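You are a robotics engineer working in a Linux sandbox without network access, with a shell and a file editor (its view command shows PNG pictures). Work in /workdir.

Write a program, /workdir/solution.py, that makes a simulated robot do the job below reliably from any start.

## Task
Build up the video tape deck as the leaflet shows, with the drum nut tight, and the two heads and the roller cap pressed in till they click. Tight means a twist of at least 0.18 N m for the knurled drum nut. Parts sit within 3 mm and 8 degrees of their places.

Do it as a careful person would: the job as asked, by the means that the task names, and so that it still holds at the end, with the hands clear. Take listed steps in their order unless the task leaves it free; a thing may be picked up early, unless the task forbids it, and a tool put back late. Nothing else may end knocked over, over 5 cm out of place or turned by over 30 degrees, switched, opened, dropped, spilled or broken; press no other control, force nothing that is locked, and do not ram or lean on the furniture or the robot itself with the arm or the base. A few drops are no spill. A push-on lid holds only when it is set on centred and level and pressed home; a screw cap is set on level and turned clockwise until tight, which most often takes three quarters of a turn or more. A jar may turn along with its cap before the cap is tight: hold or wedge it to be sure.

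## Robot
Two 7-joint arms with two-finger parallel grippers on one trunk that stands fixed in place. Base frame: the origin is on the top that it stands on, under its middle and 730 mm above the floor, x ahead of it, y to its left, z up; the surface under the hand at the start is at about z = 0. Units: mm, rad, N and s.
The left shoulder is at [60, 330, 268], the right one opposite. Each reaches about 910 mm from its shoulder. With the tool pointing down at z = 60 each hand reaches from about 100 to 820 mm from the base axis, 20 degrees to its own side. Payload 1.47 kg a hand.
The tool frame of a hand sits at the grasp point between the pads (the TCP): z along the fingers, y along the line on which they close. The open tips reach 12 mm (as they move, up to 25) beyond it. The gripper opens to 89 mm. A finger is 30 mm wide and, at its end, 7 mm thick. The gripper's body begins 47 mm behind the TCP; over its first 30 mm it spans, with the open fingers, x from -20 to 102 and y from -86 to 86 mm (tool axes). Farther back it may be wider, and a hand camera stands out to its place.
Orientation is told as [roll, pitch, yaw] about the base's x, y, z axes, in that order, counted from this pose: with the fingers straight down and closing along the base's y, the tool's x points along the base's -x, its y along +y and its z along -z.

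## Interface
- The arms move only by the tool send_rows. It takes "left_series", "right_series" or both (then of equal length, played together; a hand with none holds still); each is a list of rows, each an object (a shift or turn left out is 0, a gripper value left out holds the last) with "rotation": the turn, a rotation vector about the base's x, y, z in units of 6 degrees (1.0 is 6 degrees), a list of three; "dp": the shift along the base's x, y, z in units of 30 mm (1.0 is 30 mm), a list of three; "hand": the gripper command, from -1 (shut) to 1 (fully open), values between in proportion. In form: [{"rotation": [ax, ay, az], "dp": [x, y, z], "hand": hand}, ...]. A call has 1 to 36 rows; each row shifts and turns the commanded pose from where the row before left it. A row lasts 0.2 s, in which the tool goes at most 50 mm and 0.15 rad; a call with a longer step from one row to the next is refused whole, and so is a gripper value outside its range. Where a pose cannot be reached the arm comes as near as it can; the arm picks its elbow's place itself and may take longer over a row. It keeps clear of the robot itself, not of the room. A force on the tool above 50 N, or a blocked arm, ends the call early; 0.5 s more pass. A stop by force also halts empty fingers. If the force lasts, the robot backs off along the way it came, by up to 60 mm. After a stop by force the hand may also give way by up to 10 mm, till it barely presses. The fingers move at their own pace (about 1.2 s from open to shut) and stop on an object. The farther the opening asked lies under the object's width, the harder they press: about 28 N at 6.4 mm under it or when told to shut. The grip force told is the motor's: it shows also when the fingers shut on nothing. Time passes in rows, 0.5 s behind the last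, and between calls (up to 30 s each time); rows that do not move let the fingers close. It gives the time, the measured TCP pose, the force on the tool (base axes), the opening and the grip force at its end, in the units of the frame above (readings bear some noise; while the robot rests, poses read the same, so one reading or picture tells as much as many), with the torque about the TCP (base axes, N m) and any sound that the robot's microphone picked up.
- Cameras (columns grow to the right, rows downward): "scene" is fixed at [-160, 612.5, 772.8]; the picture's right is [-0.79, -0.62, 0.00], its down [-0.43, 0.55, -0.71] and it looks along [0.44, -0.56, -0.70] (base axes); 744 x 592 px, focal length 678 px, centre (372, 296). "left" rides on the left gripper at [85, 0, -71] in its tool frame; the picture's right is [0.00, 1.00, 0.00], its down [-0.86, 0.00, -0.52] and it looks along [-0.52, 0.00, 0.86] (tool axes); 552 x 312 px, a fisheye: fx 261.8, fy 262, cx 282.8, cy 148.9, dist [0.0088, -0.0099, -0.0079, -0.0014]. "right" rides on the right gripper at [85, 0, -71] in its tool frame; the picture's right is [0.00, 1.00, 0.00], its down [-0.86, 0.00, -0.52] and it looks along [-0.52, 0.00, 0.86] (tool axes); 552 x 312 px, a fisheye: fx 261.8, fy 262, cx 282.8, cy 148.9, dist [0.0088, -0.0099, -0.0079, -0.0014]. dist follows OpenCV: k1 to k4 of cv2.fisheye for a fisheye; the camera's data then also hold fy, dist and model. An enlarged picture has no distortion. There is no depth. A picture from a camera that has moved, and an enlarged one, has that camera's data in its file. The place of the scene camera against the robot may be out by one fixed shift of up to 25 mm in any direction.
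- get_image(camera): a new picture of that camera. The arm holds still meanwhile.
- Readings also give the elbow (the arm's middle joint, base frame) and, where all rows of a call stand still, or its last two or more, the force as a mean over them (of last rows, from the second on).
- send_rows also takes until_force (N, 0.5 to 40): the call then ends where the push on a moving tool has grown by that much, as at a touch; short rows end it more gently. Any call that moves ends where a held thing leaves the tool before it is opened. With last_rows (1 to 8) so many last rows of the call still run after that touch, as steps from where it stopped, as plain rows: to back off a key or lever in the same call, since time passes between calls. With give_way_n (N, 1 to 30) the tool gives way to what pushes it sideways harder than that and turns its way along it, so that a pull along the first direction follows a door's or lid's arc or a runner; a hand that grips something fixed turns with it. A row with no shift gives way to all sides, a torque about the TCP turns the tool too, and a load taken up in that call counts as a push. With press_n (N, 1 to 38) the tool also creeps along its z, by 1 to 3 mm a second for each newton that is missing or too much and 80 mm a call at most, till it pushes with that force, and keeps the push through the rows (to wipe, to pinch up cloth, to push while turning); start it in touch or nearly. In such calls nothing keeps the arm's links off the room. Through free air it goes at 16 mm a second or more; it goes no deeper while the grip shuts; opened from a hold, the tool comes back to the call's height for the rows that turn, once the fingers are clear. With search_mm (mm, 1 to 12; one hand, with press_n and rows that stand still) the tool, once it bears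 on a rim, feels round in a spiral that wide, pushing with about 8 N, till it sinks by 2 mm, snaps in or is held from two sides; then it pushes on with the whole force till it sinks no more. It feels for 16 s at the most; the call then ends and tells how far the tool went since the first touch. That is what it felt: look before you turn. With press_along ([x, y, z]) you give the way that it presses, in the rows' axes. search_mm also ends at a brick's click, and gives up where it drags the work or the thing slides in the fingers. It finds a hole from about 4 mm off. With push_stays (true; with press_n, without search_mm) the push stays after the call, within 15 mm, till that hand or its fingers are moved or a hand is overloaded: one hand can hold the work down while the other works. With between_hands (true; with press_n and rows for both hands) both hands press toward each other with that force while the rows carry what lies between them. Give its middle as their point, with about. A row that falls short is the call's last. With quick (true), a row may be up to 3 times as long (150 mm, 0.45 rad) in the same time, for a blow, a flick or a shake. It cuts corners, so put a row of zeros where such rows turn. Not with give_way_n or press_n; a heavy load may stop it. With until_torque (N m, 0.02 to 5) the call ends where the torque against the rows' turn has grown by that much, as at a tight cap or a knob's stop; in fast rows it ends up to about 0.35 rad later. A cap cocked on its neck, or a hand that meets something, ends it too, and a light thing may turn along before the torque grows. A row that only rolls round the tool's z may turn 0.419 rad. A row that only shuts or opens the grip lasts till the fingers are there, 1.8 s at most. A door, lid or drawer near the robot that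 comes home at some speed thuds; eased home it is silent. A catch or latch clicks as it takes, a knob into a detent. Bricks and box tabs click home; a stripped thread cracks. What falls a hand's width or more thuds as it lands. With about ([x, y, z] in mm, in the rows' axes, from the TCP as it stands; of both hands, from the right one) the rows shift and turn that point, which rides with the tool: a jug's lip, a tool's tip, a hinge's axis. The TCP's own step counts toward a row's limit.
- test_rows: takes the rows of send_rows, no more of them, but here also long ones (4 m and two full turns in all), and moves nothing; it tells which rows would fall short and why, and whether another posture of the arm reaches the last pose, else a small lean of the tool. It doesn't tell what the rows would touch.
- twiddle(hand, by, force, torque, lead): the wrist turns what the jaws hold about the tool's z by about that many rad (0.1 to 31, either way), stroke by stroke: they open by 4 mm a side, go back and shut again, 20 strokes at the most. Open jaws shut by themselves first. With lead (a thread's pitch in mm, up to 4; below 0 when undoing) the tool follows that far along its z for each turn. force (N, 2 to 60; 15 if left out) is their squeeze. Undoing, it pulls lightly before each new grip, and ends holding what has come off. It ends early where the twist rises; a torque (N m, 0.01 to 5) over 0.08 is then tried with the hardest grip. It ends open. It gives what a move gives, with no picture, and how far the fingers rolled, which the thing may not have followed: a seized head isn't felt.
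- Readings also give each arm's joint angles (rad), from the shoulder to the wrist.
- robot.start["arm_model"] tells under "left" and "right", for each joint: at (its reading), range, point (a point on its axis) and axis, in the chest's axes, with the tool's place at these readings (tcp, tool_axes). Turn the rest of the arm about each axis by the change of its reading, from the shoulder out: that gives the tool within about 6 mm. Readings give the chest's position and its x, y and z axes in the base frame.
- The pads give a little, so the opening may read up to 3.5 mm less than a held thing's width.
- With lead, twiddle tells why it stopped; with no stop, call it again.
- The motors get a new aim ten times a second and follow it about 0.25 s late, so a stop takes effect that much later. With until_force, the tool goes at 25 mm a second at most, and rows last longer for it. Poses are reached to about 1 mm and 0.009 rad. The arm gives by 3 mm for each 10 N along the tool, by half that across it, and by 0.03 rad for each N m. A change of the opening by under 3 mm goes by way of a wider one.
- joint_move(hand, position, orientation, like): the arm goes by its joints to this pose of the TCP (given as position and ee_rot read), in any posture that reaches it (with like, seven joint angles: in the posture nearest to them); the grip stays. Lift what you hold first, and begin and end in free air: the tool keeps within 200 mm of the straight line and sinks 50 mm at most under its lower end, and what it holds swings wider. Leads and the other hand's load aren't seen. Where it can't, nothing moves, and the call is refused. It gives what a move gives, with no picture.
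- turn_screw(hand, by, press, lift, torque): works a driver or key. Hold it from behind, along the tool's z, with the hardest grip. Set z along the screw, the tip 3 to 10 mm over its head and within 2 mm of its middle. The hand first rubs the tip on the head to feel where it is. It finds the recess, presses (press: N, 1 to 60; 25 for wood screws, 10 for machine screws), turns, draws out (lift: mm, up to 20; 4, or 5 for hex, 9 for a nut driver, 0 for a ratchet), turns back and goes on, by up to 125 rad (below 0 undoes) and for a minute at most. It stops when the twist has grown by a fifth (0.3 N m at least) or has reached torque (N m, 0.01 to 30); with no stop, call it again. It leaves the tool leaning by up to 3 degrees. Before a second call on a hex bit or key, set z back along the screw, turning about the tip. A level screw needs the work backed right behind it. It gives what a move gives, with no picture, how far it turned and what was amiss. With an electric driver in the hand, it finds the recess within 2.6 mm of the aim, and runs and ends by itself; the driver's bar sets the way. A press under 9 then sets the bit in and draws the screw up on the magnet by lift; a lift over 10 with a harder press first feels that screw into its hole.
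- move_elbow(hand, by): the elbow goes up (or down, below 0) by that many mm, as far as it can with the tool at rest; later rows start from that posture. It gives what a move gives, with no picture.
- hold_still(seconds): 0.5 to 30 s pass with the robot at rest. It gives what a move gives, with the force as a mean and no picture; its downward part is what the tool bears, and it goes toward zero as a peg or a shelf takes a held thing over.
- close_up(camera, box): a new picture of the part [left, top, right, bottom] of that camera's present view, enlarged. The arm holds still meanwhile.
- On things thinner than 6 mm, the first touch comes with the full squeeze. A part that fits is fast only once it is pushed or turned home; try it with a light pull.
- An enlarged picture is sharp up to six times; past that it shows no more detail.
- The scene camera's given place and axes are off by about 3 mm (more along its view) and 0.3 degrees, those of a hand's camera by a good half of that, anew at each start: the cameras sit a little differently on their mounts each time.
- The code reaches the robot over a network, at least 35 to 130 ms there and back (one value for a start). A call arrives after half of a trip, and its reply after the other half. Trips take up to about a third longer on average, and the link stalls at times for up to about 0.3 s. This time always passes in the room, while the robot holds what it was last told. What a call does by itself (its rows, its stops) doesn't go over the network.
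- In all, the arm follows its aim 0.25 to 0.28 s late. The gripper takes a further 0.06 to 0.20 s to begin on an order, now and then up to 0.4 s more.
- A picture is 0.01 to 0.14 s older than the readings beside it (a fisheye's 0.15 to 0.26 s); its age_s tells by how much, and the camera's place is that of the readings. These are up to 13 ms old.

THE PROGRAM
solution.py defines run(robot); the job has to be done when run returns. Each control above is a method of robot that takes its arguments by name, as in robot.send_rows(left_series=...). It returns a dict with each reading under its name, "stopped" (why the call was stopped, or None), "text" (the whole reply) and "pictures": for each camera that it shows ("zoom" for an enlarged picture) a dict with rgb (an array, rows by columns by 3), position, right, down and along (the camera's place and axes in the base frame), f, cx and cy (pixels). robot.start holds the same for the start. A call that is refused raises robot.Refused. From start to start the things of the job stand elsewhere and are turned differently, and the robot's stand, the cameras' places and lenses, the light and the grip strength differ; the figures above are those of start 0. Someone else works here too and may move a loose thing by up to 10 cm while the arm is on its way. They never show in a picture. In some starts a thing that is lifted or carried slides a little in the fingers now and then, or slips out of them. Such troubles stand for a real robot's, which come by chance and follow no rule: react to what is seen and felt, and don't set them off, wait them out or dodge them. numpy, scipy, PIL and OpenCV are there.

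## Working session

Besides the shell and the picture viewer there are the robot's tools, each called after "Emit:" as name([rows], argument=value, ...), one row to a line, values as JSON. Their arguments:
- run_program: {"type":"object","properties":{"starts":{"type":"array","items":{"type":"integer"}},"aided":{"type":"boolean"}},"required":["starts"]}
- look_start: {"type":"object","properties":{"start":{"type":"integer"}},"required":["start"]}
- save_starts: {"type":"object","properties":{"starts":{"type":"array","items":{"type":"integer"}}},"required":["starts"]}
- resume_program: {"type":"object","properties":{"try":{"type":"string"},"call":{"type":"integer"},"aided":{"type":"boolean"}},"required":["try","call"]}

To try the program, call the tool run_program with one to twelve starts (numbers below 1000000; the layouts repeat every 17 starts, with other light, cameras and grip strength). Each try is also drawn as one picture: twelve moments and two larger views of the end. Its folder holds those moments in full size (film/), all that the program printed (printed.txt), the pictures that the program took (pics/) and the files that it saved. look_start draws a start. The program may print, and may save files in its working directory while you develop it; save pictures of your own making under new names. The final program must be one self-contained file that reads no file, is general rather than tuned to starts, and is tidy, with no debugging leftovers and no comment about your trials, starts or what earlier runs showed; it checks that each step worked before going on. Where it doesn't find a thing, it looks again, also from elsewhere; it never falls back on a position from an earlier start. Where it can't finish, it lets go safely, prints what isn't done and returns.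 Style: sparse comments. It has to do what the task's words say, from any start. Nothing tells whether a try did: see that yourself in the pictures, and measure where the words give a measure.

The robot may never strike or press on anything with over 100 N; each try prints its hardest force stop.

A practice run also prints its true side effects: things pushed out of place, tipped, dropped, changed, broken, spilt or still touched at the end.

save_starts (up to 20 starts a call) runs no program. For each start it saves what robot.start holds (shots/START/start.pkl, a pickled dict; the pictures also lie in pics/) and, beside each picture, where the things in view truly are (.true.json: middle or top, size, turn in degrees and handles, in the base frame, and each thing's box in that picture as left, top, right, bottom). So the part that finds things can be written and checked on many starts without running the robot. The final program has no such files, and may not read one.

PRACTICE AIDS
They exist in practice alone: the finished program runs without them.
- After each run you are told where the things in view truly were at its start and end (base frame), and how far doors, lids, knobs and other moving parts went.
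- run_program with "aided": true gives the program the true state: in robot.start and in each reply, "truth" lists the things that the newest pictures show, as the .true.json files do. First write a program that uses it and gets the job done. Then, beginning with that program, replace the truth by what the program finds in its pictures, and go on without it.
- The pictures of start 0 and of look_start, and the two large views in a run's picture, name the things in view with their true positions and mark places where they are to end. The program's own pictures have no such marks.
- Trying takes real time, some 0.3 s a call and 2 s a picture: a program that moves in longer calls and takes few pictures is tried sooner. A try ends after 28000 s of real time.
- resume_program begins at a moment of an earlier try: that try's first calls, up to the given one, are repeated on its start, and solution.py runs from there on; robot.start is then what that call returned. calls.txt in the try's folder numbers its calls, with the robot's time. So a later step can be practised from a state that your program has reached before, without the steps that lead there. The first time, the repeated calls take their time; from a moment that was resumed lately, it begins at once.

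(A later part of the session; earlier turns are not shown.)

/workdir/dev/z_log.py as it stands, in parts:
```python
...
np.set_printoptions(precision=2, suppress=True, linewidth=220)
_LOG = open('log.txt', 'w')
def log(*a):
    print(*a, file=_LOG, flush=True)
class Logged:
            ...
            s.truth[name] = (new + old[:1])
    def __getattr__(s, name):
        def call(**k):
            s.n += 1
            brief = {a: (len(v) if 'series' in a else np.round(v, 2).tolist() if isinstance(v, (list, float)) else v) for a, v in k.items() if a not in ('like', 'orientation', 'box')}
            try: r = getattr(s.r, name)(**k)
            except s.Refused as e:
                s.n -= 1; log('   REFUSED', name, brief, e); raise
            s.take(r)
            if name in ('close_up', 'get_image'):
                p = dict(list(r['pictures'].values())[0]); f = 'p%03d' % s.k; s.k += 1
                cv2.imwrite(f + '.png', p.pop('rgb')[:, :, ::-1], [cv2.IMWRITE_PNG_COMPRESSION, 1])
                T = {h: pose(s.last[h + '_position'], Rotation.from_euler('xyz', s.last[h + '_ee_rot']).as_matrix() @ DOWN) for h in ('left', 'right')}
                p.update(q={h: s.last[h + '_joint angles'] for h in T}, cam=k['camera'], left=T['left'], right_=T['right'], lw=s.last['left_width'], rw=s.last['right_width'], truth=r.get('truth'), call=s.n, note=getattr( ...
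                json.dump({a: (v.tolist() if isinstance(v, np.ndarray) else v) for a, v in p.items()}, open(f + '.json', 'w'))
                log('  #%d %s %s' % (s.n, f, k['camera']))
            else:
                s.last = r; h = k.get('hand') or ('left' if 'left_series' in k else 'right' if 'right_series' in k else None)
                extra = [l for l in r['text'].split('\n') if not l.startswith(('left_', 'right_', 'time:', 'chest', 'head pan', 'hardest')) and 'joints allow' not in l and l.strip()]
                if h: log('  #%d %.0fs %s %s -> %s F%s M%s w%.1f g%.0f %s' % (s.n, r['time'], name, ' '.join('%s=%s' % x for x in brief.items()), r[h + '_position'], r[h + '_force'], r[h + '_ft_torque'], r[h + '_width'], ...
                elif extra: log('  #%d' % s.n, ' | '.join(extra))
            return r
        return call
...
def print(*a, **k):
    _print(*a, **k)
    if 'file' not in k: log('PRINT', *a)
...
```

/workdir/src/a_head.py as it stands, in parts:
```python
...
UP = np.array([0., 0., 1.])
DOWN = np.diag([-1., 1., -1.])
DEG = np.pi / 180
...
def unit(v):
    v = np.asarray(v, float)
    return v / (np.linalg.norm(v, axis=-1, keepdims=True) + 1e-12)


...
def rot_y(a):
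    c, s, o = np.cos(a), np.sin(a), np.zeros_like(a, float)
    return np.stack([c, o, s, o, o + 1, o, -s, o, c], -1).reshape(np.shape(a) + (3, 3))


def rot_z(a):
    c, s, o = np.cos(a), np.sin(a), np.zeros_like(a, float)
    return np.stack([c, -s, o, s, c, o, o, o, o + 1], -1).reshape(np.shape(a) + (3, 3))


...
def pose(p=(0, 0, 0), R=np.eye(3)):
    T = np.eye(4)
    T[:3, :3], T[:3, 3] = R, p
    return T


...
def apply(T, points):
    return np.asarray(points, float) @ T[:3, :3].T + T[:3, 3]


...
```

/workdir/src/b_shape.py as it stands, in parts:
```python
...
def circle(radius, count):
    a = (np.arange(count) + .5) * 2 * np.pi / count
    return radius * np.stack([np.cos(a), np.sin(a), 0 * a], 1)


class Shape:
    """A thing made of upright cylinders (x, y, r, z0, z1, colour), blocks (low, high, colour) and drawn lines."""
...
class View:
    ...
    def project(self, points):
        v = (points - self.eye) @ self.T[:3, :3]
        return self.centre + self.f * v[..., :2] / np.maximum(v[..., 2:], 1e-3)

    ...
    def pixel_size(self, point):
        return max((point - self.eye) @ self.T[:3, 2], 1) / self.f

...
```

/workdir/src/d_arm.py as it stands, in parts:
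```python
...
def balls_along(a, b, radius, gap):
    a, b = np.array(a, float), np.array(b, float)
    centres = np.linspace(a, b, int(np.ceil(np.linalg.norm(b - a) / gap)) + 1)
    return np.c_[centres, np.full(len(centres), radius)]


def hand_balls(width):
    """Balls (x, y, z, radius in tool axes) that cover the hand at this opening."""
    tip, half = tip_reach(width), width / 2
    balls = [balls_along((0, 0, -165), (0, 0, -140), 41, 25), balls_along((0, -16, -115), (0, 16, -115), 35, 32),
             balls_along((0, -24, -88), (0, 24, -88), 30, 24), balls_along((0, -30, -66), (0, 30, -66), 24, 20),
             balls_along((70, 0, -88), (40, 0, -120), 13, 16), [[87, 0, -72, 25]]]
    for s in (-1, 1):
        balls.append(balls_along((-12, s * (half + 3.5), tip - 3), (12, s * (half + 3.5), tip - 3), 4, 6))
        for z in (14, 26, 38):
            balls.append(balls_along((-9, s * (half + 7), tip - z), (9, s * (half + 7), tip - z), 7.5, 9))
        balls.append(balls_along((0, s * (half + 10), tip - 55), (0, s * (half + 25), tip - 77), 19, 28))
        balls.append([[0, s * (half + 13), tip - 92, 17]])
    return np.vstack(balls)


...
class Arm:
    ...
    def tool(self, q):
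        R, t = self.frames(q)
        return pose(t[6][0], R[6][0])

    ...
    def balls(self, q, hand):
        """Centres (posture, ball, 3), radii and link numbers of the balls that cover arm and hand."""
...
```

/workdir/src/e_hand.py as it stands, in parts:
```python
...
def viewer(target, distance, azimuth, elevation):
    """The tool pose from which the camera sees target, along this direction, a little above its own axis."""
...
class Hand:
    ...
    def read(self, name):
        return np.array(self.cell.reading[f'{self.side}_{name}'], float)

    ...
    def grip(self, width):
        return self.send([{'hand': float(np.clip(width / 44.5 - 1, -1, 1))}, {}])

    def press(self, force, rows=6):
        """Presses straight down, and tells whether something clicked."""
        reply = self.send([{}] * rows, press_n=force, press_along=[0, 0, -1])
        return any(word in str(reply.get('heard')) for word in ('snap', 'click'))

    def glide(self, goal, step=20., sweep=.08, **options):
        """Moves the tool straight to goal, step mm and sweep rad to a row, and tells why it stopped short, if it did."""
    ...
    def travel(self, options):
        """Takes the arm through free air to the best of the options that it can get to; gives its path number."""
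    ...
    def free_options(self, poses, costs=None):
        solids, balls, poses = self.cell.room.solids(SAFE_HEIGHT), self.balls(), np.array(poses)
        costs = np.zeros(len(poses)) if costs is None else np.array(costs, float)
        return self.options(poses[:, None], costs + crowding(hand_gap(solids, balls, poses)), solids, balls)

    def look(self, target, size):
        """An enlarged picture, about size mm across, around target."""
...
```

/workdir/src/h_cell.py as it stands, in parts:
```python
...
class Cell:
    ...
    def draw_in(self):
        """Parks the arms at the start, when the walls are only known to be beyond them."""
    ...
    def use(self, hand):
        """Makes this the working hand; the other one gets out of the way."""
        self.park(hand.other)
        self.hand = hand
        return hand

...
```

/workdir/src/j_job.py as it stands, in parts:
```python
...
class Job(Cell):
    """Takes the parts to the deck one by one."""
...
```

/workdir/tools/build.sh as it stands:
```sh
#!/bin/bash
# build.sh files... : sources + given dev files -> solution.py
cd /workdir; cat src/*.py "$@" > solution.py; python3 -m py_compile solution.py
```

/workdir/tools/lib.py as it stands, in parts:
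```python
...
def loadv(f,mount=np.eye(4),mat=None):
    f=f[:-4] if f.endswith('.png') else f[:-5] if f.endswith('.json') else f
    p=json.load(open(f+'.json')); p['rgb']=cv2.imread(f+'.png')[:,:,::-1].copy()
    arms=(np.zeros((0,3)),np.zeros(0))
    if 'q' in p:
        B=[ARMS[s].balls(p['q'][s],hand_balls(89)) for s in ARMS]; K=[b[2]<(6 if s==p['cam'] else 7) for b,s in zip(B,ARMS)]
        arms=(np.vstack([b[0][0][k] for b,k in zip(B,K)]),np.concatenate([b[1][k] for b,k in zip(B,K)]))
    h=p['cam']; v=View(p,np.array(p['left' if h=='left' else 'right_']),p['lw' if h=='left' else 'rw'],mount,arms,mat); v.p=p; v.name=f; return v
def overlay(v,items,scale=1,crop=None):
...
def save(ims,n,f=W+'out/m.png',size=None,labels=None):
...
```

View /workdir/runs/013_start0/film/08_201s.png

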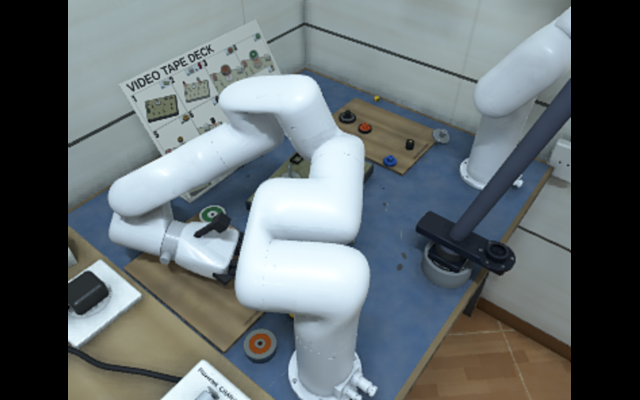

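```bash
cd /workdir && python3 - <<'E'
import re
s=open('dev/z_log.py').read()
s=s.replace("""                s.n -= 1; log('   REFUSED', name, brief, e); raise
""","""                s.n -= 1; log('   REFUSED', name, brief, e); s.jm(name, k, None); raise
            s.jm(name, k, r)
""")
s=s.replace("""    def __getattr__(s, name):""","""    def jm(s, name, k, r):
        if name == 'joint_move':
            h = k['hand']; o = 'left' if h == 'right' else 'right'
            print(json.dumps(dict(n=s.n, hand=h, q=s.last[h + '_joint angles'], other=s.last[o + '_joint angles'], like=k['like'], w=s.last[h + '_width'], g=s.last[h + '_finger_force'], got=r and r[h + '_joint angles'], dt=r and r['time'] - s.last['time'])), file=_JM, flush=True)
    def __getattr__(s, name):""")
s=s.replace("_LOG = open('log.txt', 'w')","_LOG, _JM = open('log.txt', 'w'), open('jm.txt', 'w')")
open('dev/z_log.py','w').write(s)
E
cat > dev/y_body.py <<'E'

def run(robot):
    job = Job(robot); job.draw_in()
    L, R = job.hands
    job.room.left, job.room.right = 520, -520
    job.room.leaflet, job.room.leaflet_half = pose((580, -9, 0)), 216.
    job.use(L); L.grip(26)
    base = np.array([[-0.23, -0.5, -0.84], [-0.13, 0.87, -0.48], [0.97, 0., -0.26]])
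    z = unit([-.866, -.5, 0]); R90 = np.c_[UP, np.cross(z, UP), z]
    for tilt, roll in ((75, 0), (85, 0), (90, 0), (90, 25), (90, -25), (75, 20), (75, -20)):
        Rt = R90 @ rot_y(-(90 - tilt) * DEG) @ rot_z(roll * DEG)
        try:
            L.travel(L.free_options([pose((290, 270, 175), Rt)]))
        except Trouble as e:
            print(tilt, roll, e); continue
        L.glide(pose((290, 270, 30), Rt), 5, until_force=4)
        L.press(8)
        r = robot.send_rows(left_series=[{}] * 6, press_n=8, press_along=[0, 0, -1], push_stays=True)
        r = robot.hold_still(seconds=1.5); job.reading = r
        F, M = np.array(r['left_force']), np.array(r['left_ft_torque']) * 1000
        rr = np.array([-M[1], M[0], 0]) / F[2]; rr[2] = 9 - L.tool[2, 3]
        print(tilt, roll, L.tool[:3, 3], F, M, 'contact in tool', rr @ L.tool[:3, :3])
        L.aim = L.tool
        L.glide(pose((290, 270, 175), Rt), 20)
    L.grip(89)
    for k, a in enumerate((0, 90, 180, 270)):
        try:
            L.travel(L.free_options([pose((350, 130, 200), rot_z(a * DEG) @ DOWN)]))
            job.hand = R
            if not k:
                R.travel(R.free_options([viewer(np.array([350, 130, 320.]), d, az * DEG, e * DEG) for d in (300, 340) for az in (80, 90, 100) for e in (0, 10)]))
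            R.look(np.array([350, 130, 320.]), 330)
        except Trouble as e:
            print(a, e)
E
tools/build.sh dev/y_body.py dev/z_log.py
```

```text
(no output)
```

Emit:
run_program(starts=[0], aided=true)

```text
start 0: the program ran to its end; ended at 138 s after 62 calls; force stops 0; side effects: none; picture: runs/014_start0/film.png
truly, at the start (base frame, mm): video tape deck middle [363.0, -11.0, 42.0], turned -82.0 degrees; large white gear middle [451.0, -213.0, 19.0], turned -77.0 degrees; small blue gear middle [269.0, -212.0, 19.0], turned -103.0 degrees; grey reel table middle [214.0, -391.0, 21.0], turned -143.0 degrees; black reel table middle [471.0, -305.0, 22.0], turned 95.0 degrees; orange clutch wheel middle [401.0, -291.0, 19.0], turned 106.0 degrees; dull lower drum middle [177.0, 366.0, 9.0], turned -174.0 degrees; green-topped head drum middle [476.0, 206.0, 17.0], turned -17.0 degrees; white guide roller middle [596.0, 241.0, 13.0], turned 17.0 degrees; white guide roller middle [195.0, 60.0, 13.0], turned 94.0 degrees; rubber pinch roller middle [261.0, -297.0, 20.0], turned 78.0 degrees; knurled drum nut middle [171.0, 277.0, 7.0], turned 60.0 degrees; red erase head middle [236.0, 441.0, 15.0], turned 173.0 degrees; silver sound head middle [412.0, 168.0, 9.0], turned -146.0 degrees; yellow roller cap middle [466.0, -454.0, 6.0], turned -89.0 degrees; tape deck leaflet middle [661.0, -9.0, 133.0], turned -89.0 degrees
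truly, at the end (base frame, mm): video tape deck middle [363.0, -11.0, 42.0], turned -82.0 degrees; large white gear middle [451.0, -213.0, 19.0], turned -77.0 degrees; small blue gear middle [269.0, -212.0, 19.0], turned -103.0 degrees; grey reel table middle [214.0, -391.0, 21.0], turned -143.0 degrees; black reel table middle [471.0, -305.0, 22.0], turned 95.0 degrees; orange clutch wheel middle [401.0, -291.0, 19.0], turned 106.0 degrees; dull lower drum middle [177.0, 366.0, 9.0], turned -174.0 degrees; green-topped head drum middle [476.0, 206.0, 17.0], turned -17.0 degrees; white guide roller middle [596.0, 241.0, 13.0], turned 17.0 degrees; white guide roller middle [195.0, 60.0, 13.0], turned 94.0 degrees; rubber pinch roller middle [261.0, -297.0, 20.0], turned 78.0 degrees; knurled drum nut middle [171.0, 277.0, 7.0], turned 60.0 degrees; red erase head middle [236.0, 441.0, 15.0], turned 173.0 degrees; silver sound head middle [412.0, 168.0, 9.0], turned -146.0 degrees; yellow roller cap middle [466.0, -454.0, 6.0], turned -89.0 degrees; drum and head board middle [370.0, 305.0, 5.0], turned -90.0 degrees
75 0 [289.9 270.   38.7] [-2.7 -0.2  7.7] [ 320. -620.   20.] contact in tool [-53.77  -4.08 -78.64]
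85 0 [289.8 269.5  55.6] [-4.  -1.5  6.8] [ 240. -400.    0.] contact in tool [-53.07   1.05 -63.71]
solution.py:834: UserWarning: Gimbal lock detected. Setting third angle to zero since it is not possible to uniquely determine all angles.
  if path and all(self.swing(q) for q in path):
90 0 [289.8 269.2  62.7] [-3.7 -1.6  7.5] [ 320. -370.   20.] contact in tool [-54.56  12.15 -63.36]
90 25 [289.4 270.1  63.8] [-3.2  1.1  8. ] [ 260. -520.   60.] contact in tool [-53.07  19.16 -71.42]
90 -25 [290.4 269.4  64.2] [-3.3 -1.4  8.6] [ 310. -320.  120.] contact in tool [-55.86 -12.59 -49.52]
75 20 [290.  269.1  40.8] [-2.2 -0.3  8. ] [ 310. -620.   80.] contact in tool [-53.32  13.32 -74.15]
75 -20 [289.6 269.2  41.3] [-2.4  0.1  7.9] [ 370. -510.  100.] contact in tool [-52.45 -10.63 -67.38]
62 calls 4 pics 72 s real, 137 s sim
```

```bash
cd /workdir && cat > /tmp/a.py <<'E'
exec(open('/workdir/tools/lib.py').read())
ims=[]
for k in range(4):
    v=loadv('runs/014_start0/p%03d'%k); T=np.array(v.p['left']); im=v.rgb.copy()
    B=hand_balls(89)
    for b in B[B[:,3]>12]:
        X=apply(T,b[:3]); u=v.project(X); cv2.circle(im,(int(u[0]),int(u[1])),int(b[3]/v.pixel_size(X)),(255,0,255),1)
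    for p in ([-54,0,-65],[-54,0,-85]):
        u=v.project(apply(T,p)); cv2.circle(im,(int(u[0]),int(u[1])),4,(0,255,0),-1)
    ims.append(im)
save(ims,2,size=520)
E
python3 /tmp/a.py
```

```text
(no output)
```

View /workdir/out/m.png

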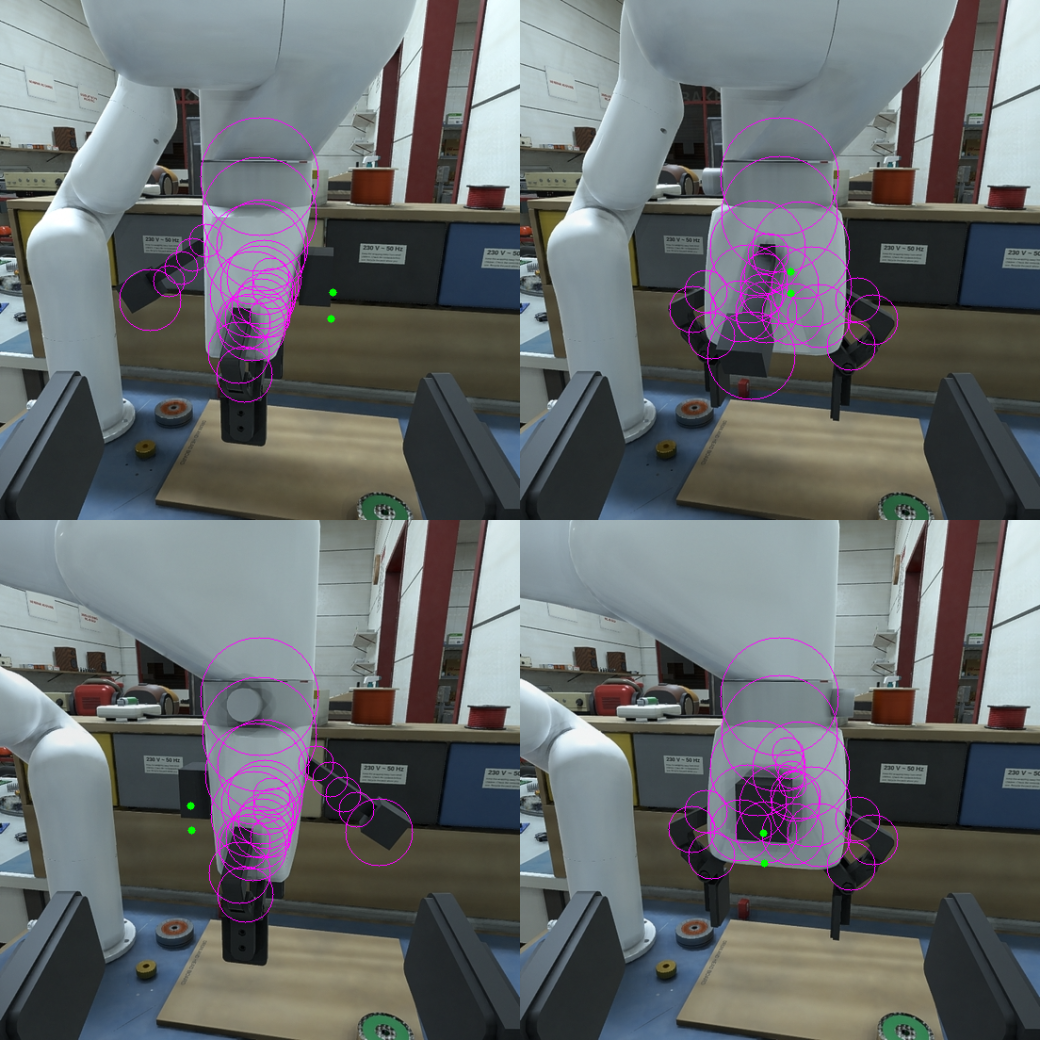

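```bash
cd /workdir && cat > /tmp/a.py <<'E'
exec(open('/workdir/tools/lib.py').read())
ims=[]
box=Shape(blocks=[((-54,-19,-119),(-25,19,-78),'x'),((-12,-57,-172),(12,57,-148),'x'),((-32,-42,-142),(32,42,-100),'x')],gap=3)
for k in (0,2,3,1):
    v=loadv('runs/014_start0/p%03d'%k); T=np.array(v.p['left']); 
    im=overlay(v,[(box,T)],2,(apply(T,[0,0,-110]),190))
    ims.append(im)
save(ims,4,size=320)
E
python3 /tmp/a.py
```

```text
(no output)
```

View /workdir/out/m.png

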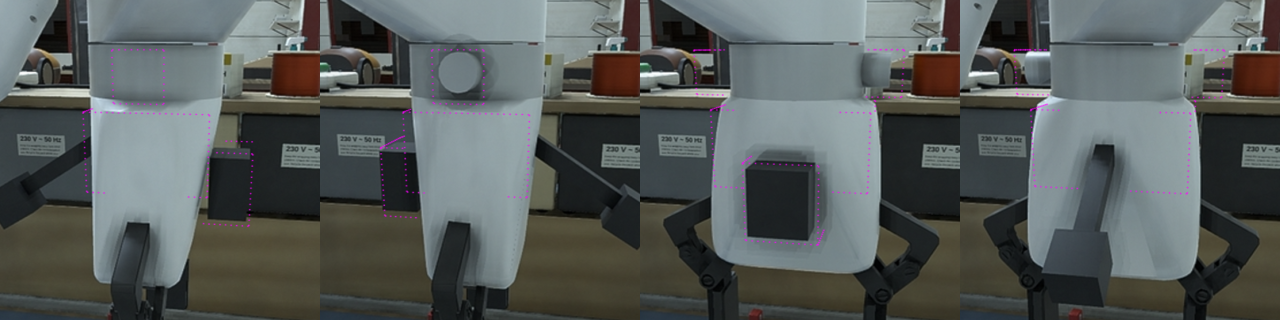

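```bash
cd /workdir && python3 - <<'E'
s=open('src/d_arm.py').read()
s=s.replace("""             balls_along((70, 0, -88), (40, 0, -120), 13, 16), [[87, 0, -72, 25]]]
    for s in (-1, 1):
""","""             balls_along((70, 0, -88), (40, 0, -120), 13, 16), [[87, 0, -72, 25]]]
    for s in (-1, 1):
        balls.append([[-41, s * 6, -91, 16], [-41, s * 6, -106, 16], [0, s * 42, -161, 15]])
""")
open('src/d_arm.py','w').write(s)
E
tools/build.sh dev/z_log.py
```

```text
(no output)
```

Emit:
run_program(starts=[34,35,37,38,39,40,41,43], aided=true)

```text
start 34: the program ran to its end; ended at 1729 s after 915 calls; force stops 0; side effects: none; picture: runs/015_start34/film.png
truly, at the start (base frame, mm): video tape deck middle [363.0, -11.0, 42.0], turned -82.0 degrees; large white gear middle [451.0, -213.0, 19.0], turned -77.0 degrees; small blue gear middle [269.0, -212.0, 19.0], turned -103.0 degrees; grey reel table middle [214.0, -391.0, 21.0], turned -143.0 degrees; black reel table middle [471.0, -305.0, 22.0], turned 95.0 degrees; orange clutch wheel middle [401.0, -291.0, 19.0], turned 106.0 degrees; dull lower drum middle [177.0, 367.0, 9.0], turned -174.0 degrees; green-topped head drum middle [476.0, 206.0, 17.0], turned -17.0 degrees; white guide roller middle [596.0, 241.0, 13.0], turned 17.0 degrees; white guide roller middle [195.0, 61.0, 13.0], turned 94.0 degrees; rubber pinch roller middle [261.0, -297.0, 20.0], turned 78.0 degrees; knurled drum nut middle [171.0, 277.0, 7.0], turned 60.0 degrees; red erase head middle [236.0, 441.0, 15.0], turned 173.0 degrees; silver sound head middle [412.0, 168.0, 9.0], turned -146.0 degrees; yellow roller cap middle [467.0, -454.0, 6.0], turned -89.0 degrees; thick copper wire spool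 middle [463.0, 566.0, 345.0], turned 87.0 degrees
truly, at the end (base frame, mm): video tape deck middle [363.0, -11.0, 42.0], turned -82.0 degrees; large white gear middle [378.0, -102.0, 47.0], turned -68.0 degrees; small blue gear middle [332.0, -109.0, 47.0], turned -127.0 degrees; grey reel table middle [296.0, 52.0, 50.0], turned 18.0 degrees; black reel table middle [308.0, -37.0, 50.0], turned 148.0 degrees; orange clutch wheel middle [302.0, 7.0, 47.0], turned 180.0 degrees; dull lower drum middle [408.0, 17.0, 49.0], turned -2.0 degrees; green-topped head drum middle [408.0, 17.0, 66.0], turned -39.0 degrees; white guide roller middle [375.0, 65.0, 52.0], turned -2.0 degrees; white guide roller middle [381.0, -39.0, 52.0], turned 118.0 degrees; rubber pinch roller middle [445.0, -105.0, 50.0], turned 146.0 degrees; knurled drum nut middle [408.0, 17.0, 81.0], turned -67.0 degrees; red erase head middle [409.0, 104.0, 49.0], turned 98.0 degrees; silver sound head middle [443.0, -50.0, 49.0], turned -82.0 degrees; yellow roller cap middle [445.0, -105.0, 68.0], turned -49.0 degrees; parts carton middle [343.0, 563.0, 343.0], turned 170.0 degrees
sound head: it is not between the fingers
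drum nut: the fingers did not get hold of it
the deck is built
904 calls 140 pics 1441 s real, 1729 s sim

start 35: the program ran to its end; ended at 1346 s after 685 calls; force stops 0; side effects: none; picture: runs/015_start35/film.png
truly, at the start (base frame, mm): video tape deck middle [371.0, -72.0, 42.0], turned 88.0 degrees; small blue gear middle [590.0, -337.0, 10.0], turned -159.0 degrees; grey reel table middle [100.0, -122.0, 13.0], turned -53.0 degrees; black reel table middle [423.0, -303.0, 22.0], turned 120.0 degrees; orange clutch wheel middle [321.0, -420.0, 19.0], turned -46.0 degrees; dull lower drum middle [463.0, 325.0, 18.0], turned -130.0 degrees; green-topped head drum middle [320.0, 133.0, 14.0], turned -134.0 degrees; white guide roller middle [329.0, 226.0, 22.0], turned 107.0 degrees; white guide roller middle [170.0, 82.0, 13.0], turned -47.0 degrees; rubber pinch roller middle [330.0, -489.0, 11.0], turned -40.0 degrees; knurled drum nut middle [168.0, 354.0, 12.0], turned -126.0 degrees; red erase head middle [213.0, 15.0, 15.0], turned 159.0 degrees; silver sound head middle [218.0, 277.0, 24.0], turned -36.0 degrees; yellow roller cap middle [214.0, -341.0, 15.0], turned -10.0 degrees; tape deck leaflet middle [605.0, -80.0, 133.0], turned -90.0 degrees; drum and head board middle [330.0, 256.0, 5.0], turned -86.0 degrees
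truly, at the end (base frame, mm): video tape deck middle [371.0, -72.0, 42.0], turned 88.0 degrees; large white gear middle [45.0, -456.0, 10.0], turned 1.0 degrees; small blue gear middle [590.0, -337.0, 10.0], turned -159.0 degrees; grey reel table middle [100.0, -122.0, 13.0], turned -53.0 degrees; black reel table middle [423.0, -303.0, 22.0], turned 120.0 degrees; orange clutch wheel middle [321.0, -420.0, 19.0], turned -46.0 degrees; dull lower drum middle [323.0, -93.0, 49.0], turned 163.0 degrees; green-topped head drum middle [322.0, -92.0, 66.0], turned 160.0 degrees; white guide roller middle [329.0, 226.0, 22.0], turned 107.0 degrees; white guide roller middle [170.0, 82.0, 13.0], turned -47.0 degrees; rubber pinch roller middle [330.0, -489.0, 11.0], turned -40.0 degrees; knurled drum nut middle [168.0, 354.0, 12.0], turned -126.0 degrees; red erase head middle [306.0, -178.0, 49.0], turned 88.0 degrees; silver sound head middle [299.0, -20.0, 49.0], turned 89.0 degrees; yellow roller cap middle [214.0, -341.0, 15.0], turned -10.0 degrees; parts carton middle [293.0, 513.0, 343.0], turned 170.0 degrees
lower drum: it is no longer where it was
lower drum: the hand was stopped as it rose
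drum nut: the fingers did not get hold of it
drum nut: the fingers did not get hold of it
drum nut: the fingers did not get hold of it
drum nut: the fingers did not get hold of it
drum nut: the fingers did not get hold of it
drum nut: the fingers did not get hold of it
drum nut: the fingers did not get hold of it
drum nut: the fingers did not get hold of it
drum nut: the fingers did not get hold of it
drum nut: the fingers did not get hold of it
drum nut: the fingers did not get hold of it
drum nut: the fingers did not get hold of it
drum nut: the fingers did not get hold of it
drum nut: the fingers did not get hold of it
the drum nut could not be fitted
not done: drum nut, pinch roller, roller cap, guide roller, guide roller, small gear, large gear, clutch wheel, black reel, grey reel
685 calls 105 pics 1042 s real, 1346 s sim

start 37: the program ran to its end; ended at 2084 s after 1110 calls; force stops 0; side effects: none; picture: runs/015_start37/film.png
truly, at the start (base frame, mm): video tape deck middle [379.0, -33.0, 42.0], turned 162.0 degrees; large white gear middle [649.0, -319.0, 10.0], turned 51.0 degrees; small blue gear middle [481.0, -270.0, 19.0], turned -108.0 degrees; grey reel table middle [554.0, -281.0, 13.0], turned 88.0 degrees; black reel table middle [234.0, -363.0, 22.0], turned 109.0 degrees; orange clutch wheel middle [442.0, -426.0, 17.0], turned -13.0 degrees; dull lower drum middle [568.0, 268.0, 9.0], turned 5.0 degrees; green-topped head drum middle [594.0, 363.0, 8.0], turned 123.0 degrees; white guide roller middle [357.0, 155.0, 13.0], turned -140.0 degrees; white guide roller middle [185.0, 266.0, 13.0], turned 30.0 degrees; rubber pinch roller middle [299.0, -424.0, 20.0], turned -98.0 degrees; knurled drum nut middle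 [268.0, 210.0, 16.0], turned 128.0 degrees; red erase head middle [415.0, 333.0, 24.0], turned -38.0 degrees; silver sound head middle [235.0, 323.0, 24.0], turned -112.0 degrees; yellow roller cap middle [387.0, -282.0, 15.0], turned 164.0 degrees; parts carton middle [343.0, 563.0, 343.0], turned 170.0 degrees
truly, at the end (base frame, mm): video tape deck middle [379.0, -33.0, 42.0], turned 162.0 degrees; large white gear middle [291.0, -7.0, 47.0], turned 108.0 degrees; small blue gear middle [305.0, 37.0, 47.0], turned -24.0 degrees; grey reel table middle [466.0, 1.0, 50.0], turned 131.0 degrees; black reel table middle [380.0, 28.0, 50.0], turned 15.0 degrees; orange clutch wheel middle [423.0, 14.0, 47.0], turned -52.0 degrees; dull lower drum middle [386.0, -85.0, 49.0], turned -73.0 degrees; green-topped head drum middle [385.0, -85.0, 66.0], turned 46.0 degrees; white guide roller middle [346.0, -37.0, 52.0], turned 173.0 degrees; white guide roller middle [443.0, -76.0, 52.0], turned 72.0 degrees; rubber pinch roller middle [259.0, -66.0, 50.0], turned 18.0 degrees; knurled drum nut middle [386.0, -85.0, 81.0], turned -133.0 degrees; red erase head middle [463.0, -125.0, 49.0], turned 163.0 degrees; silver sound head middle [309.0, -88.0, 49.0], turned 162.0 degrees; yellow roller cap middle [260.0, -66.0, 68.0], turned -108.0 degrees; parts carton middle [343.0, 563.0, 343.0], turned 170.0 degrees
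sound head: it is no longer where it was
sound head: the hand met something
sound head: there is no way to grip it
small gear: it is not seen on its seat
black reel: the deck is no longer seen under it
the deck is built
1085 calls 189 pics 1777 s real, 2084 s sim

start 38: the program ran to its end; ended at 1817 s after 948 calls; force stops 0; side effects: none; picture: runs/015_start38/film.png
truly, at the start (base frame, mm): video tape deck middle [394.0, 14.0, 42.0], turned -82.0 degrees; large white gear middle [415.0, -224.0, 19.0], turned 139.0 degrees; small blue gear middle [211.0, -337.0, 19.0], turned 71.0 degrees; grey reel table middle [488.0, -424.0, 20.0], turned -149.0 degrees; black reel table middle [367.0, -311.0, 22.0], turned -109.0 degrees; orange clutch wheel middle [321.0, -177.0, 17.0], turned 57.0 degrees; dull lower drum middle [249.0, 235.0, 18.0], turned -164.0 degrees; green-topped head drum middle [421.0, 435.0, 13.0], turned 40.0 degrees; white guide roller middle [333.0, 296.0, 22.0], turned -170.0 degrees; white guide roller middle [318.0, 381.0, 22.0], turned 12.0 degrees; rubber pinch roller middle [180.0, 2.0, 11.0], turned 157.0 degrees; knurled drum nut middle [580.0, 267.0, 7.0], turned -179.0 degrees; red erase head middle [240.0, 342.0, 24.0], turned 38.0 degrees; silver sound head middle [274.0, 436.0, 15.0], turned -155.0 degrees; yellow roller cap middle [243.0, -204.0, 15.0], turned 112.0 degrees; thick copper wire spool middle [463.0, 566.0, 345.0], turned 86.0 degrees
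truly, at the end (base frame, mm): video tape deck middle [394.0, 14.0, 42.0], turned -82.0 degrees; large white gear middle [409.0, -77.0, 47.0], turned 132.0 degrees; small blue gear middle [363.0, -83.0, 47.0], turned 105.0 degrees; grey reel table middle [326.0, 77.0, 50.0], turned -104.0 degrees; black reel table middle [339.0, -12.0, 50.0], turned 31.0 degrees; orange clutch wheel middle [333.0, 33.0, 47.0], turned 46.0 degrees; dull lower drum middle [438.0, 42.0, 49.0], turned 144.0 degrees; green-topped head drum middle [439.0, 43.0, 66.0], turned -26.0 degrees; white guide roller middle [406.0, 90.0, 52.0], turned 152.0 degrees; white guide roller middle [412.0, -14.0, 52.0], turned 5.0 degrees; rubber pinch roller middle [476.0, -79.0, 50.0], turned -29.0 degrees; knurled drum nut middle [438.0, 43.0, 81.0], turned 123.0 degrees; red erase head middle [440.0, 130.0, 49.0], turned -81.0 degrees; silver sound head middle [474.0, -25.0, 49.0], turned 98.0 degrees; yellow roller cap middle [476.0, -79.0, 68.0], turned -164.0 degrees; parts carton middle [343.0, 563.0, 343.0], turned 170.0 degrees
black reel: the deck is no longer seen under it
black reel: the deck is no longer seen under it
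black reel: the deck is no longer seen under it
black reel: the deck is no longer seen under it
black reel: the deck is no longer seen under it
black reel: the deck is no longer seen under it
black reel: the deck is no longer seen under it
the deck is built
943 calls 148 pics 1488 s real, 1817 s sim

start 39: the program ran to its end; ended at 1188 s after 654 calls; force stops 0; side effects: deck guide0 is still touched; picture: runs/015_start39/film.png
truly, at the start (base frame, mm): video tape deck middle [268.0, -44.0, 42.0], turned -144.0 degrees; large white gear middle [465.0, -360.0, 19.0], turned -11.0 degrees; small blue gear middle [219.0, -484.0, 10.0], turned 109.0 degrees; grey reel table middle [283.0, -265.0, 22.0], turned 18.0 degrees; black reel table middle [583.0, -354.0, 13.0], turned 62.0 degrees; orange clutch wheel middle [165.0, -313.0, 17.0], turned 134.0 degrees; dull lower drum middle [195.0, 321.0, 18.0], turned 32.0 degrees; green-topped head drum middle [459.0, 321.0, 17.0], turned -138.0 degrees; white guide roller middle [375.0, 130.0, 7.0], turned 158.0 degrees; white guide roller middle [409.0, 180.0, 22.0], turned 98.0 degrees; rubber pinch roller middle [355.0, -468.0, 10.0], turned 3.0 degrees; knurled drum nut middle [240.0, 152.0, 16.0], turned 77.0 degrees; red erase head middle [271.0, 357.0, 24.0], turned -12.0 degrees; silver sound head middle [459.0, 396.0, 15.0], turned -96.0 degrees; yellow roller cap middle [445.0, -235.0, 15.0], turned 159.0 degrees; parts carton middle [293.0, 513.0, 343.0], turned 170.0 degrees
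truly, at the end (base frame, mm): video tape deck middle [268.0, -44.0, 42.0], turned -144.0 degrees; large white gear middle [465.0, -360.0, 19.0], turned -11.0 degrees; small blue gear middle [219.0, -484.0, 10.0], turned 109.0 degrees; grey reel table middle [283.0, -265.0, 22.0], turned 18.0 degrees; black reel table middle [583.0, -354.0, 13.0], turned 62.0 degrees; orange clutch wheel middle [165.0, -313.0, 17.0], turned 134.0 degrees; dull lower drum middle [314.0, -70.0, 49.0], turned 158.0 degrees; green-topped head drum middle [314.0, -70.0, 66.0], turned 108.0 degrees; white guide roller middle [300.0, 360.0, 500.0], turned -180.0 degrees; white guide roller middle [409.0, 180.0, 22.0], turned 98.0 degrees; rubber pinch roller middle [224.0, -160.0, 50.0], turned 11.0 degrees; knurled drum nut middle [314.0, -70.0, 81.0], turned 10.0 degrees; red erase head middle [392.0, -31.0, 49.0], turned -144.0 degrees; silver sound head middle [272.0, -134.0, 49.0], turned 36.0 degrees; yellow roller cap middle [224.0, -161.0, 68.0], turned 1.0 degrees; parts carton middle [293.0, 513.0, 343.0], turned 170.0 degrees
sound head: the left arm finds no free way
sound head: the left arm finds no free way
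drum nut: the left arm finds no free way
guide roller: there is no way to put it down as it is held
guide roller: there is no way to put it down as it is held
guide roller: there is no way to put it down as it is held
guide roller: there is no way to put it down as it is held
guide roller: there is no way to put it down as it is held
guide roller: there is no way to put it down as it is held
guide roller: there is no way to put it down as it is held
guide roller: there is no way to put it down as it is held
guide roller: there is no way to put it down as it is held
guide roller: there is no way to put it down as it is held
guide roller: there is no way to put it down as it is held
guide roller: there is no way to put it down as it is held
guide roller: there is no way to put it down as it is held
guide roller: there is no way to put it down as it is held
the guide roller could not be fitted
not done: guide roller, guide roller, small gear, large gear, clutch wheel, black reel, grey reel
597 calls 74 pics 1044 s real, 1188 s sim

start 40: the program ran to its end; ended at 1561 s after 862 calls; force stops 0; side effects: none; picture: runs/015_start40/film.png
truly, at the start (base frame, mm): video tape deck middle [403.0, 4.0, 42.0], turned -91.0 degrees; large white gear middle [456.0, -241.0, 19.0], turned -53.0 degrees; small blue gear middle [253.0, -213.0, 17.0], turned 143.0 degrees; grey reel table middle [186.0, -150.0, 13.0], turned -84.0 degrees; black reel table middle [242.0, -413.0, 22.0], turned 53.0 degrees; orange clutch wheel middle [176.0, 17.0, 10.0], turned -105.0 degrees; dull lower drum middle [426.0, 225.0, 18.0], turned 154.0 degrees; green-topped head drum middle [317.0, 324.0, 17.0], turned -149.0 degrees; white guide roller middle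 [487.0, 217.0, 22.0], turned 90.0 degrees; white guide roller middle [185.0, 161.0, 13.0], turned -36.0 degrees; rubber pinch roller middle [269.0, -309.0, 20.0], turned -67.0 degrees; knurled drum nut middle [183.0, 215.0, 7.0], turned 158.0 degrees; red erase head middle [202.0, 313.0, 7.0], turned -113.0 degrees; silver sound head middle [259.0, 152.0, 15.0], turned -151.0 degrees; yellow roller cap middle [471.0, -407.0, 15.0], turned 69.0 degrees; thick copper wire spool middle [463.0, 566.0, 345.0], turned 86.0 degrees
truly, at the end (base frame, mm): video tape deck middle [403.0, 4.0, 42.0], turned -91.0 degrees; large white gear middle [403.0, -88.0, 47.0], turned -39.0 degrees; small blue gear middle [356.0, -87.0, 47.0], turned 128.0 degrees; grey reel table middle [346.0, 77.0, 50.0], turned -101.0 degrees; black reel table middle [345.0, -13.0, 50.0], turned -174.0 degrees; orange clutch wheel middle [345.0, 32.0, 47.0], turned -121.0 degrees; dull lower drum middle [452.0, 25.0, 49.0], turned 168.0 degrees; green-topped head drum middle [452.0, 25.0, 66.0], turned 150.0 degrees; white guide roller middle [427.0, 78.0, 52.0], turned 93.0 degrees; white guide roller middle [416.0, -27.0, 52.0], turned -127.0 degrees; rubber pinch roller middle [468.0, -102.0, 50.0], turned -8.0 degrees; knurled drum nut middle [451.0, 25.0, 81.0], turned 150.0 degrees; red erase head middle [467.0, 110.0, 49.0], turned -92.0 degrees; silver sound head middle [476.0, -48.0, 49.0], turned -91.0 degrees; yellow roller cap middle [468.0, -102.0, 68.0], turned 143.0 degrees; parts carton middle [343.0, 563.0, 343.0], turned 170.0 degrees
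sound head: the left arm finds no free way
sound head: the left arm finds no free way
the deck is built
802 calls 112 pics 1301 s real, 1561 s sim

start 41: the program ran to its end; ended at 4346 s after 2024 calls; force stops 1, the hardest at 50 N; side effects: none; picture: runs/015_start41/film.png
truly, at the start (base frame, mm): video tape deck middle [228.0, -29.0, 42.0], turned -3.0 degrees; large white gear middle [500.0, -415.0, 15.0], turned -80.0 degrees; small blue gear middle [166.0, -253.0, 17.0], turned -103.0 degrees; grey reel table middle [305.0, -251.0, 22.0], turned -61.0 degrees; black reel table middle [307.0, -366.0, 22.0], turned 79.0 degrees; orange clutch wheel middle [248.0, -480.0, 14.0], turned 132.0 degrees; dull lower drum middle [462.0, 355.0, 18.0], turned 32.0 degrees; green-topped head drum middle [281.0, 380.0, 17.0], turned 150.0 degrees; white guide roller middle [192.0, 116.0, 13.0], turned 60.0 degrees; white guide roller middle [234.0, 302.0, 22.0], turned 91.0 degrees; rubber pinch roller middle [346.0, -174.0, 11.0], turned -132.0 degrees; knurled drum nut middle [334.0, 183.0, 16.0], turned 83.0 degrees; red erase head middle [220.0, 178.0, 24.0], turned 138.0 degrees; silver sound head middle [515.0, 218.0, 15.0], turned 38.0 degrees; yellow roller cap middle [422.0, -494.0, 6.0], turned 102.0 degrees; thick copper wire spool middle [413.0, 516.0, 345.0], turned 87.0 degrees
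truly, at the end (base frame, mm): video tape deck middle [228.0, -29.0, 42.0], turned -3.0 degrees; large white gear middle [500.0, -415.0, 15.0], turned -80.0 degrees; small blue gear middle [166.0, -253.0, 17.0], turned -103.0 degrees; grey reel table middle [305.0, -251.0, 22.0], turned -61.0 degrees; black reel table middle [307.0, -366.0, 22.0], turned 79.0 degrees; orange clutch wheel middle [248.0, -480.0, 14.0], turned 132.0 degrees; dull lower drum middle [462.0, 355.0, 18.0], turned 32.0 degrees; green-topped head drum middle [281.0, 380.0, 17.0], turned 150.0 degrees; white guide roller middle [192.0, 116.0, 13.0], turned 60.0 degrees; white guide roller middle [234.0, 302.0, 22.0], turned 91.0 degrees; rubber pinch roller middle [346.0, -174.0, 11.0], turned -132.0 degrees; knurled drum nut middle [334.0, 183.0, 16.0], turned 83.0 degrees; red erase head middle [220.0, 178.0, 24.0], turned 138.0 degrees; silver sound head middle [707.0, 386.0, 13.0], turned -111.0 degrees; yellow roller cap middle [422.0, -494.0, 6.0], turned 102.0 degrees; parts carton middle [293.0, 513.0, 343.0], turned 170.0 degrees
sound head: the arm was stopped on its way
sound head: it is not found
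sound head: the hand does not get to its place
sound head: it is not found
sound head: it is not found
sound head: it is not found
sound head: it is not found
sound head: it is not found
sound head: it is not found
sound head: it is not found
sound head: there is no way to grip it
sound head: there is no way to grip it
sound head: the hand does not get to its place
sound head: it is not found
the sound head could not be fitted
not done: sound head, erase head, lower drum, head drum, drum nut, pinch roller, roller cap, guide roller, guide roller, small gear, large gear, clutch wheel, black reel, grey reel
2020 calls 513 pics 3779 s real, 4346 s sim

start 43: the program ran to its end; ended at 1340 s after 749 calls; force stops 0; side effects: none; picture: runs/015_start43/film.png
truly, at the start (base frame, mm): video tape deck middle [335.0, -8.0, 42.0], turned -12.0 degrees; large white gear middle [512.0, -245.0, 17.0], turned 84.0 degrees; small blue gear middle [496.0, -321.0, 19.0], turned -145.0 degrees; grey reel table middle [420.0, -182.0, 21.0], turned 102.0 degrees; black reel table middle [431.0, -282.0, 22.0], turned -169.0 degrees; orange clutch wheel middle [214.0, -272.0, 19.0], turned 104.0 degrees; dull lower drum middle [214.0, 234.0, 18.0], turned -149.0 degrees; green-topped head drum middle [557.0, 305.0, 8.0], turned 85.0 degrees; white guide roller middle [267.0, 341.0, 22.0], turned 155.0 degrees; white guide roller middle [416.0, 321.0, 22.0], turned -81.0 degrees; rubber pinch roller middle [338.0, -167.0, 11.0], turned 115.0 degrees; knurled drum nut middle [326.0, 224.0, 16.0], turned -84.0 degrees; red erase head middle [212.0, 387.0, 24.0], turned 25.0 degrees; silver sound head middle [431.0, 234.0, 24.0], turned 87.0 degrees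; yellow roller cap middle [237.0, -446.0, 6.0], turned -28.0 degrees; parts carton middle [343.0, 563.0, 343.0], turned 170.0 degrees
truly, at the end (base frame, mm): video tape deck middle [335.0, -8.0, 42.0], turned -12.0 degrees; large white gear middle [426.0, -26.0, 47.0], turned 126.0 degrees; small blue gear middle [416.0, -71.0, 47.0], turned -112.0 degrees; grey reel table middle [252.0, -49.0, 50.0], turned 40.0 degrees; black reel table middle [341.0, -68.0, 50.0], turned -123.0 degrees; orange clutch wheel middle [296.0, -59.0, 47.0], turned 128.0 degrees; dull lower drum middle [324.0, 44.0, 49.0], turned -177.0 degrees; green-topped head drum middle [324.0, 44.0, 66.0], turned 28.0 degrees; white guide roller middle [267.0, 30.0, 52.0], turned 90.0 degrees; white guide roller middle [368.0, 0.0, 52.0], turned -124.0 degrees; rubber pinch roller middle [452.0, 36.0, 50.0], turned -137.0 degrees; knurled drum nut middle [324.0, 44.0, 81.0], turned -132.0 degrees; red erase head middle [243.0, 76.0, 49.0], turned -13.0 degrees; silver sound head middle [400.0, 54.0, 49.0], turned -12.0 degrees; parts carton middle [343.0, 563.0, 343.0], turned 170.0 degrees; cell charger plug middle [230.0, 550.0, 327.0], turned 180.0 degrees
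erase head: the left arm finds no free way
the deck is built
725 calls 101 pics 1166 s real, 1340 s sim
```

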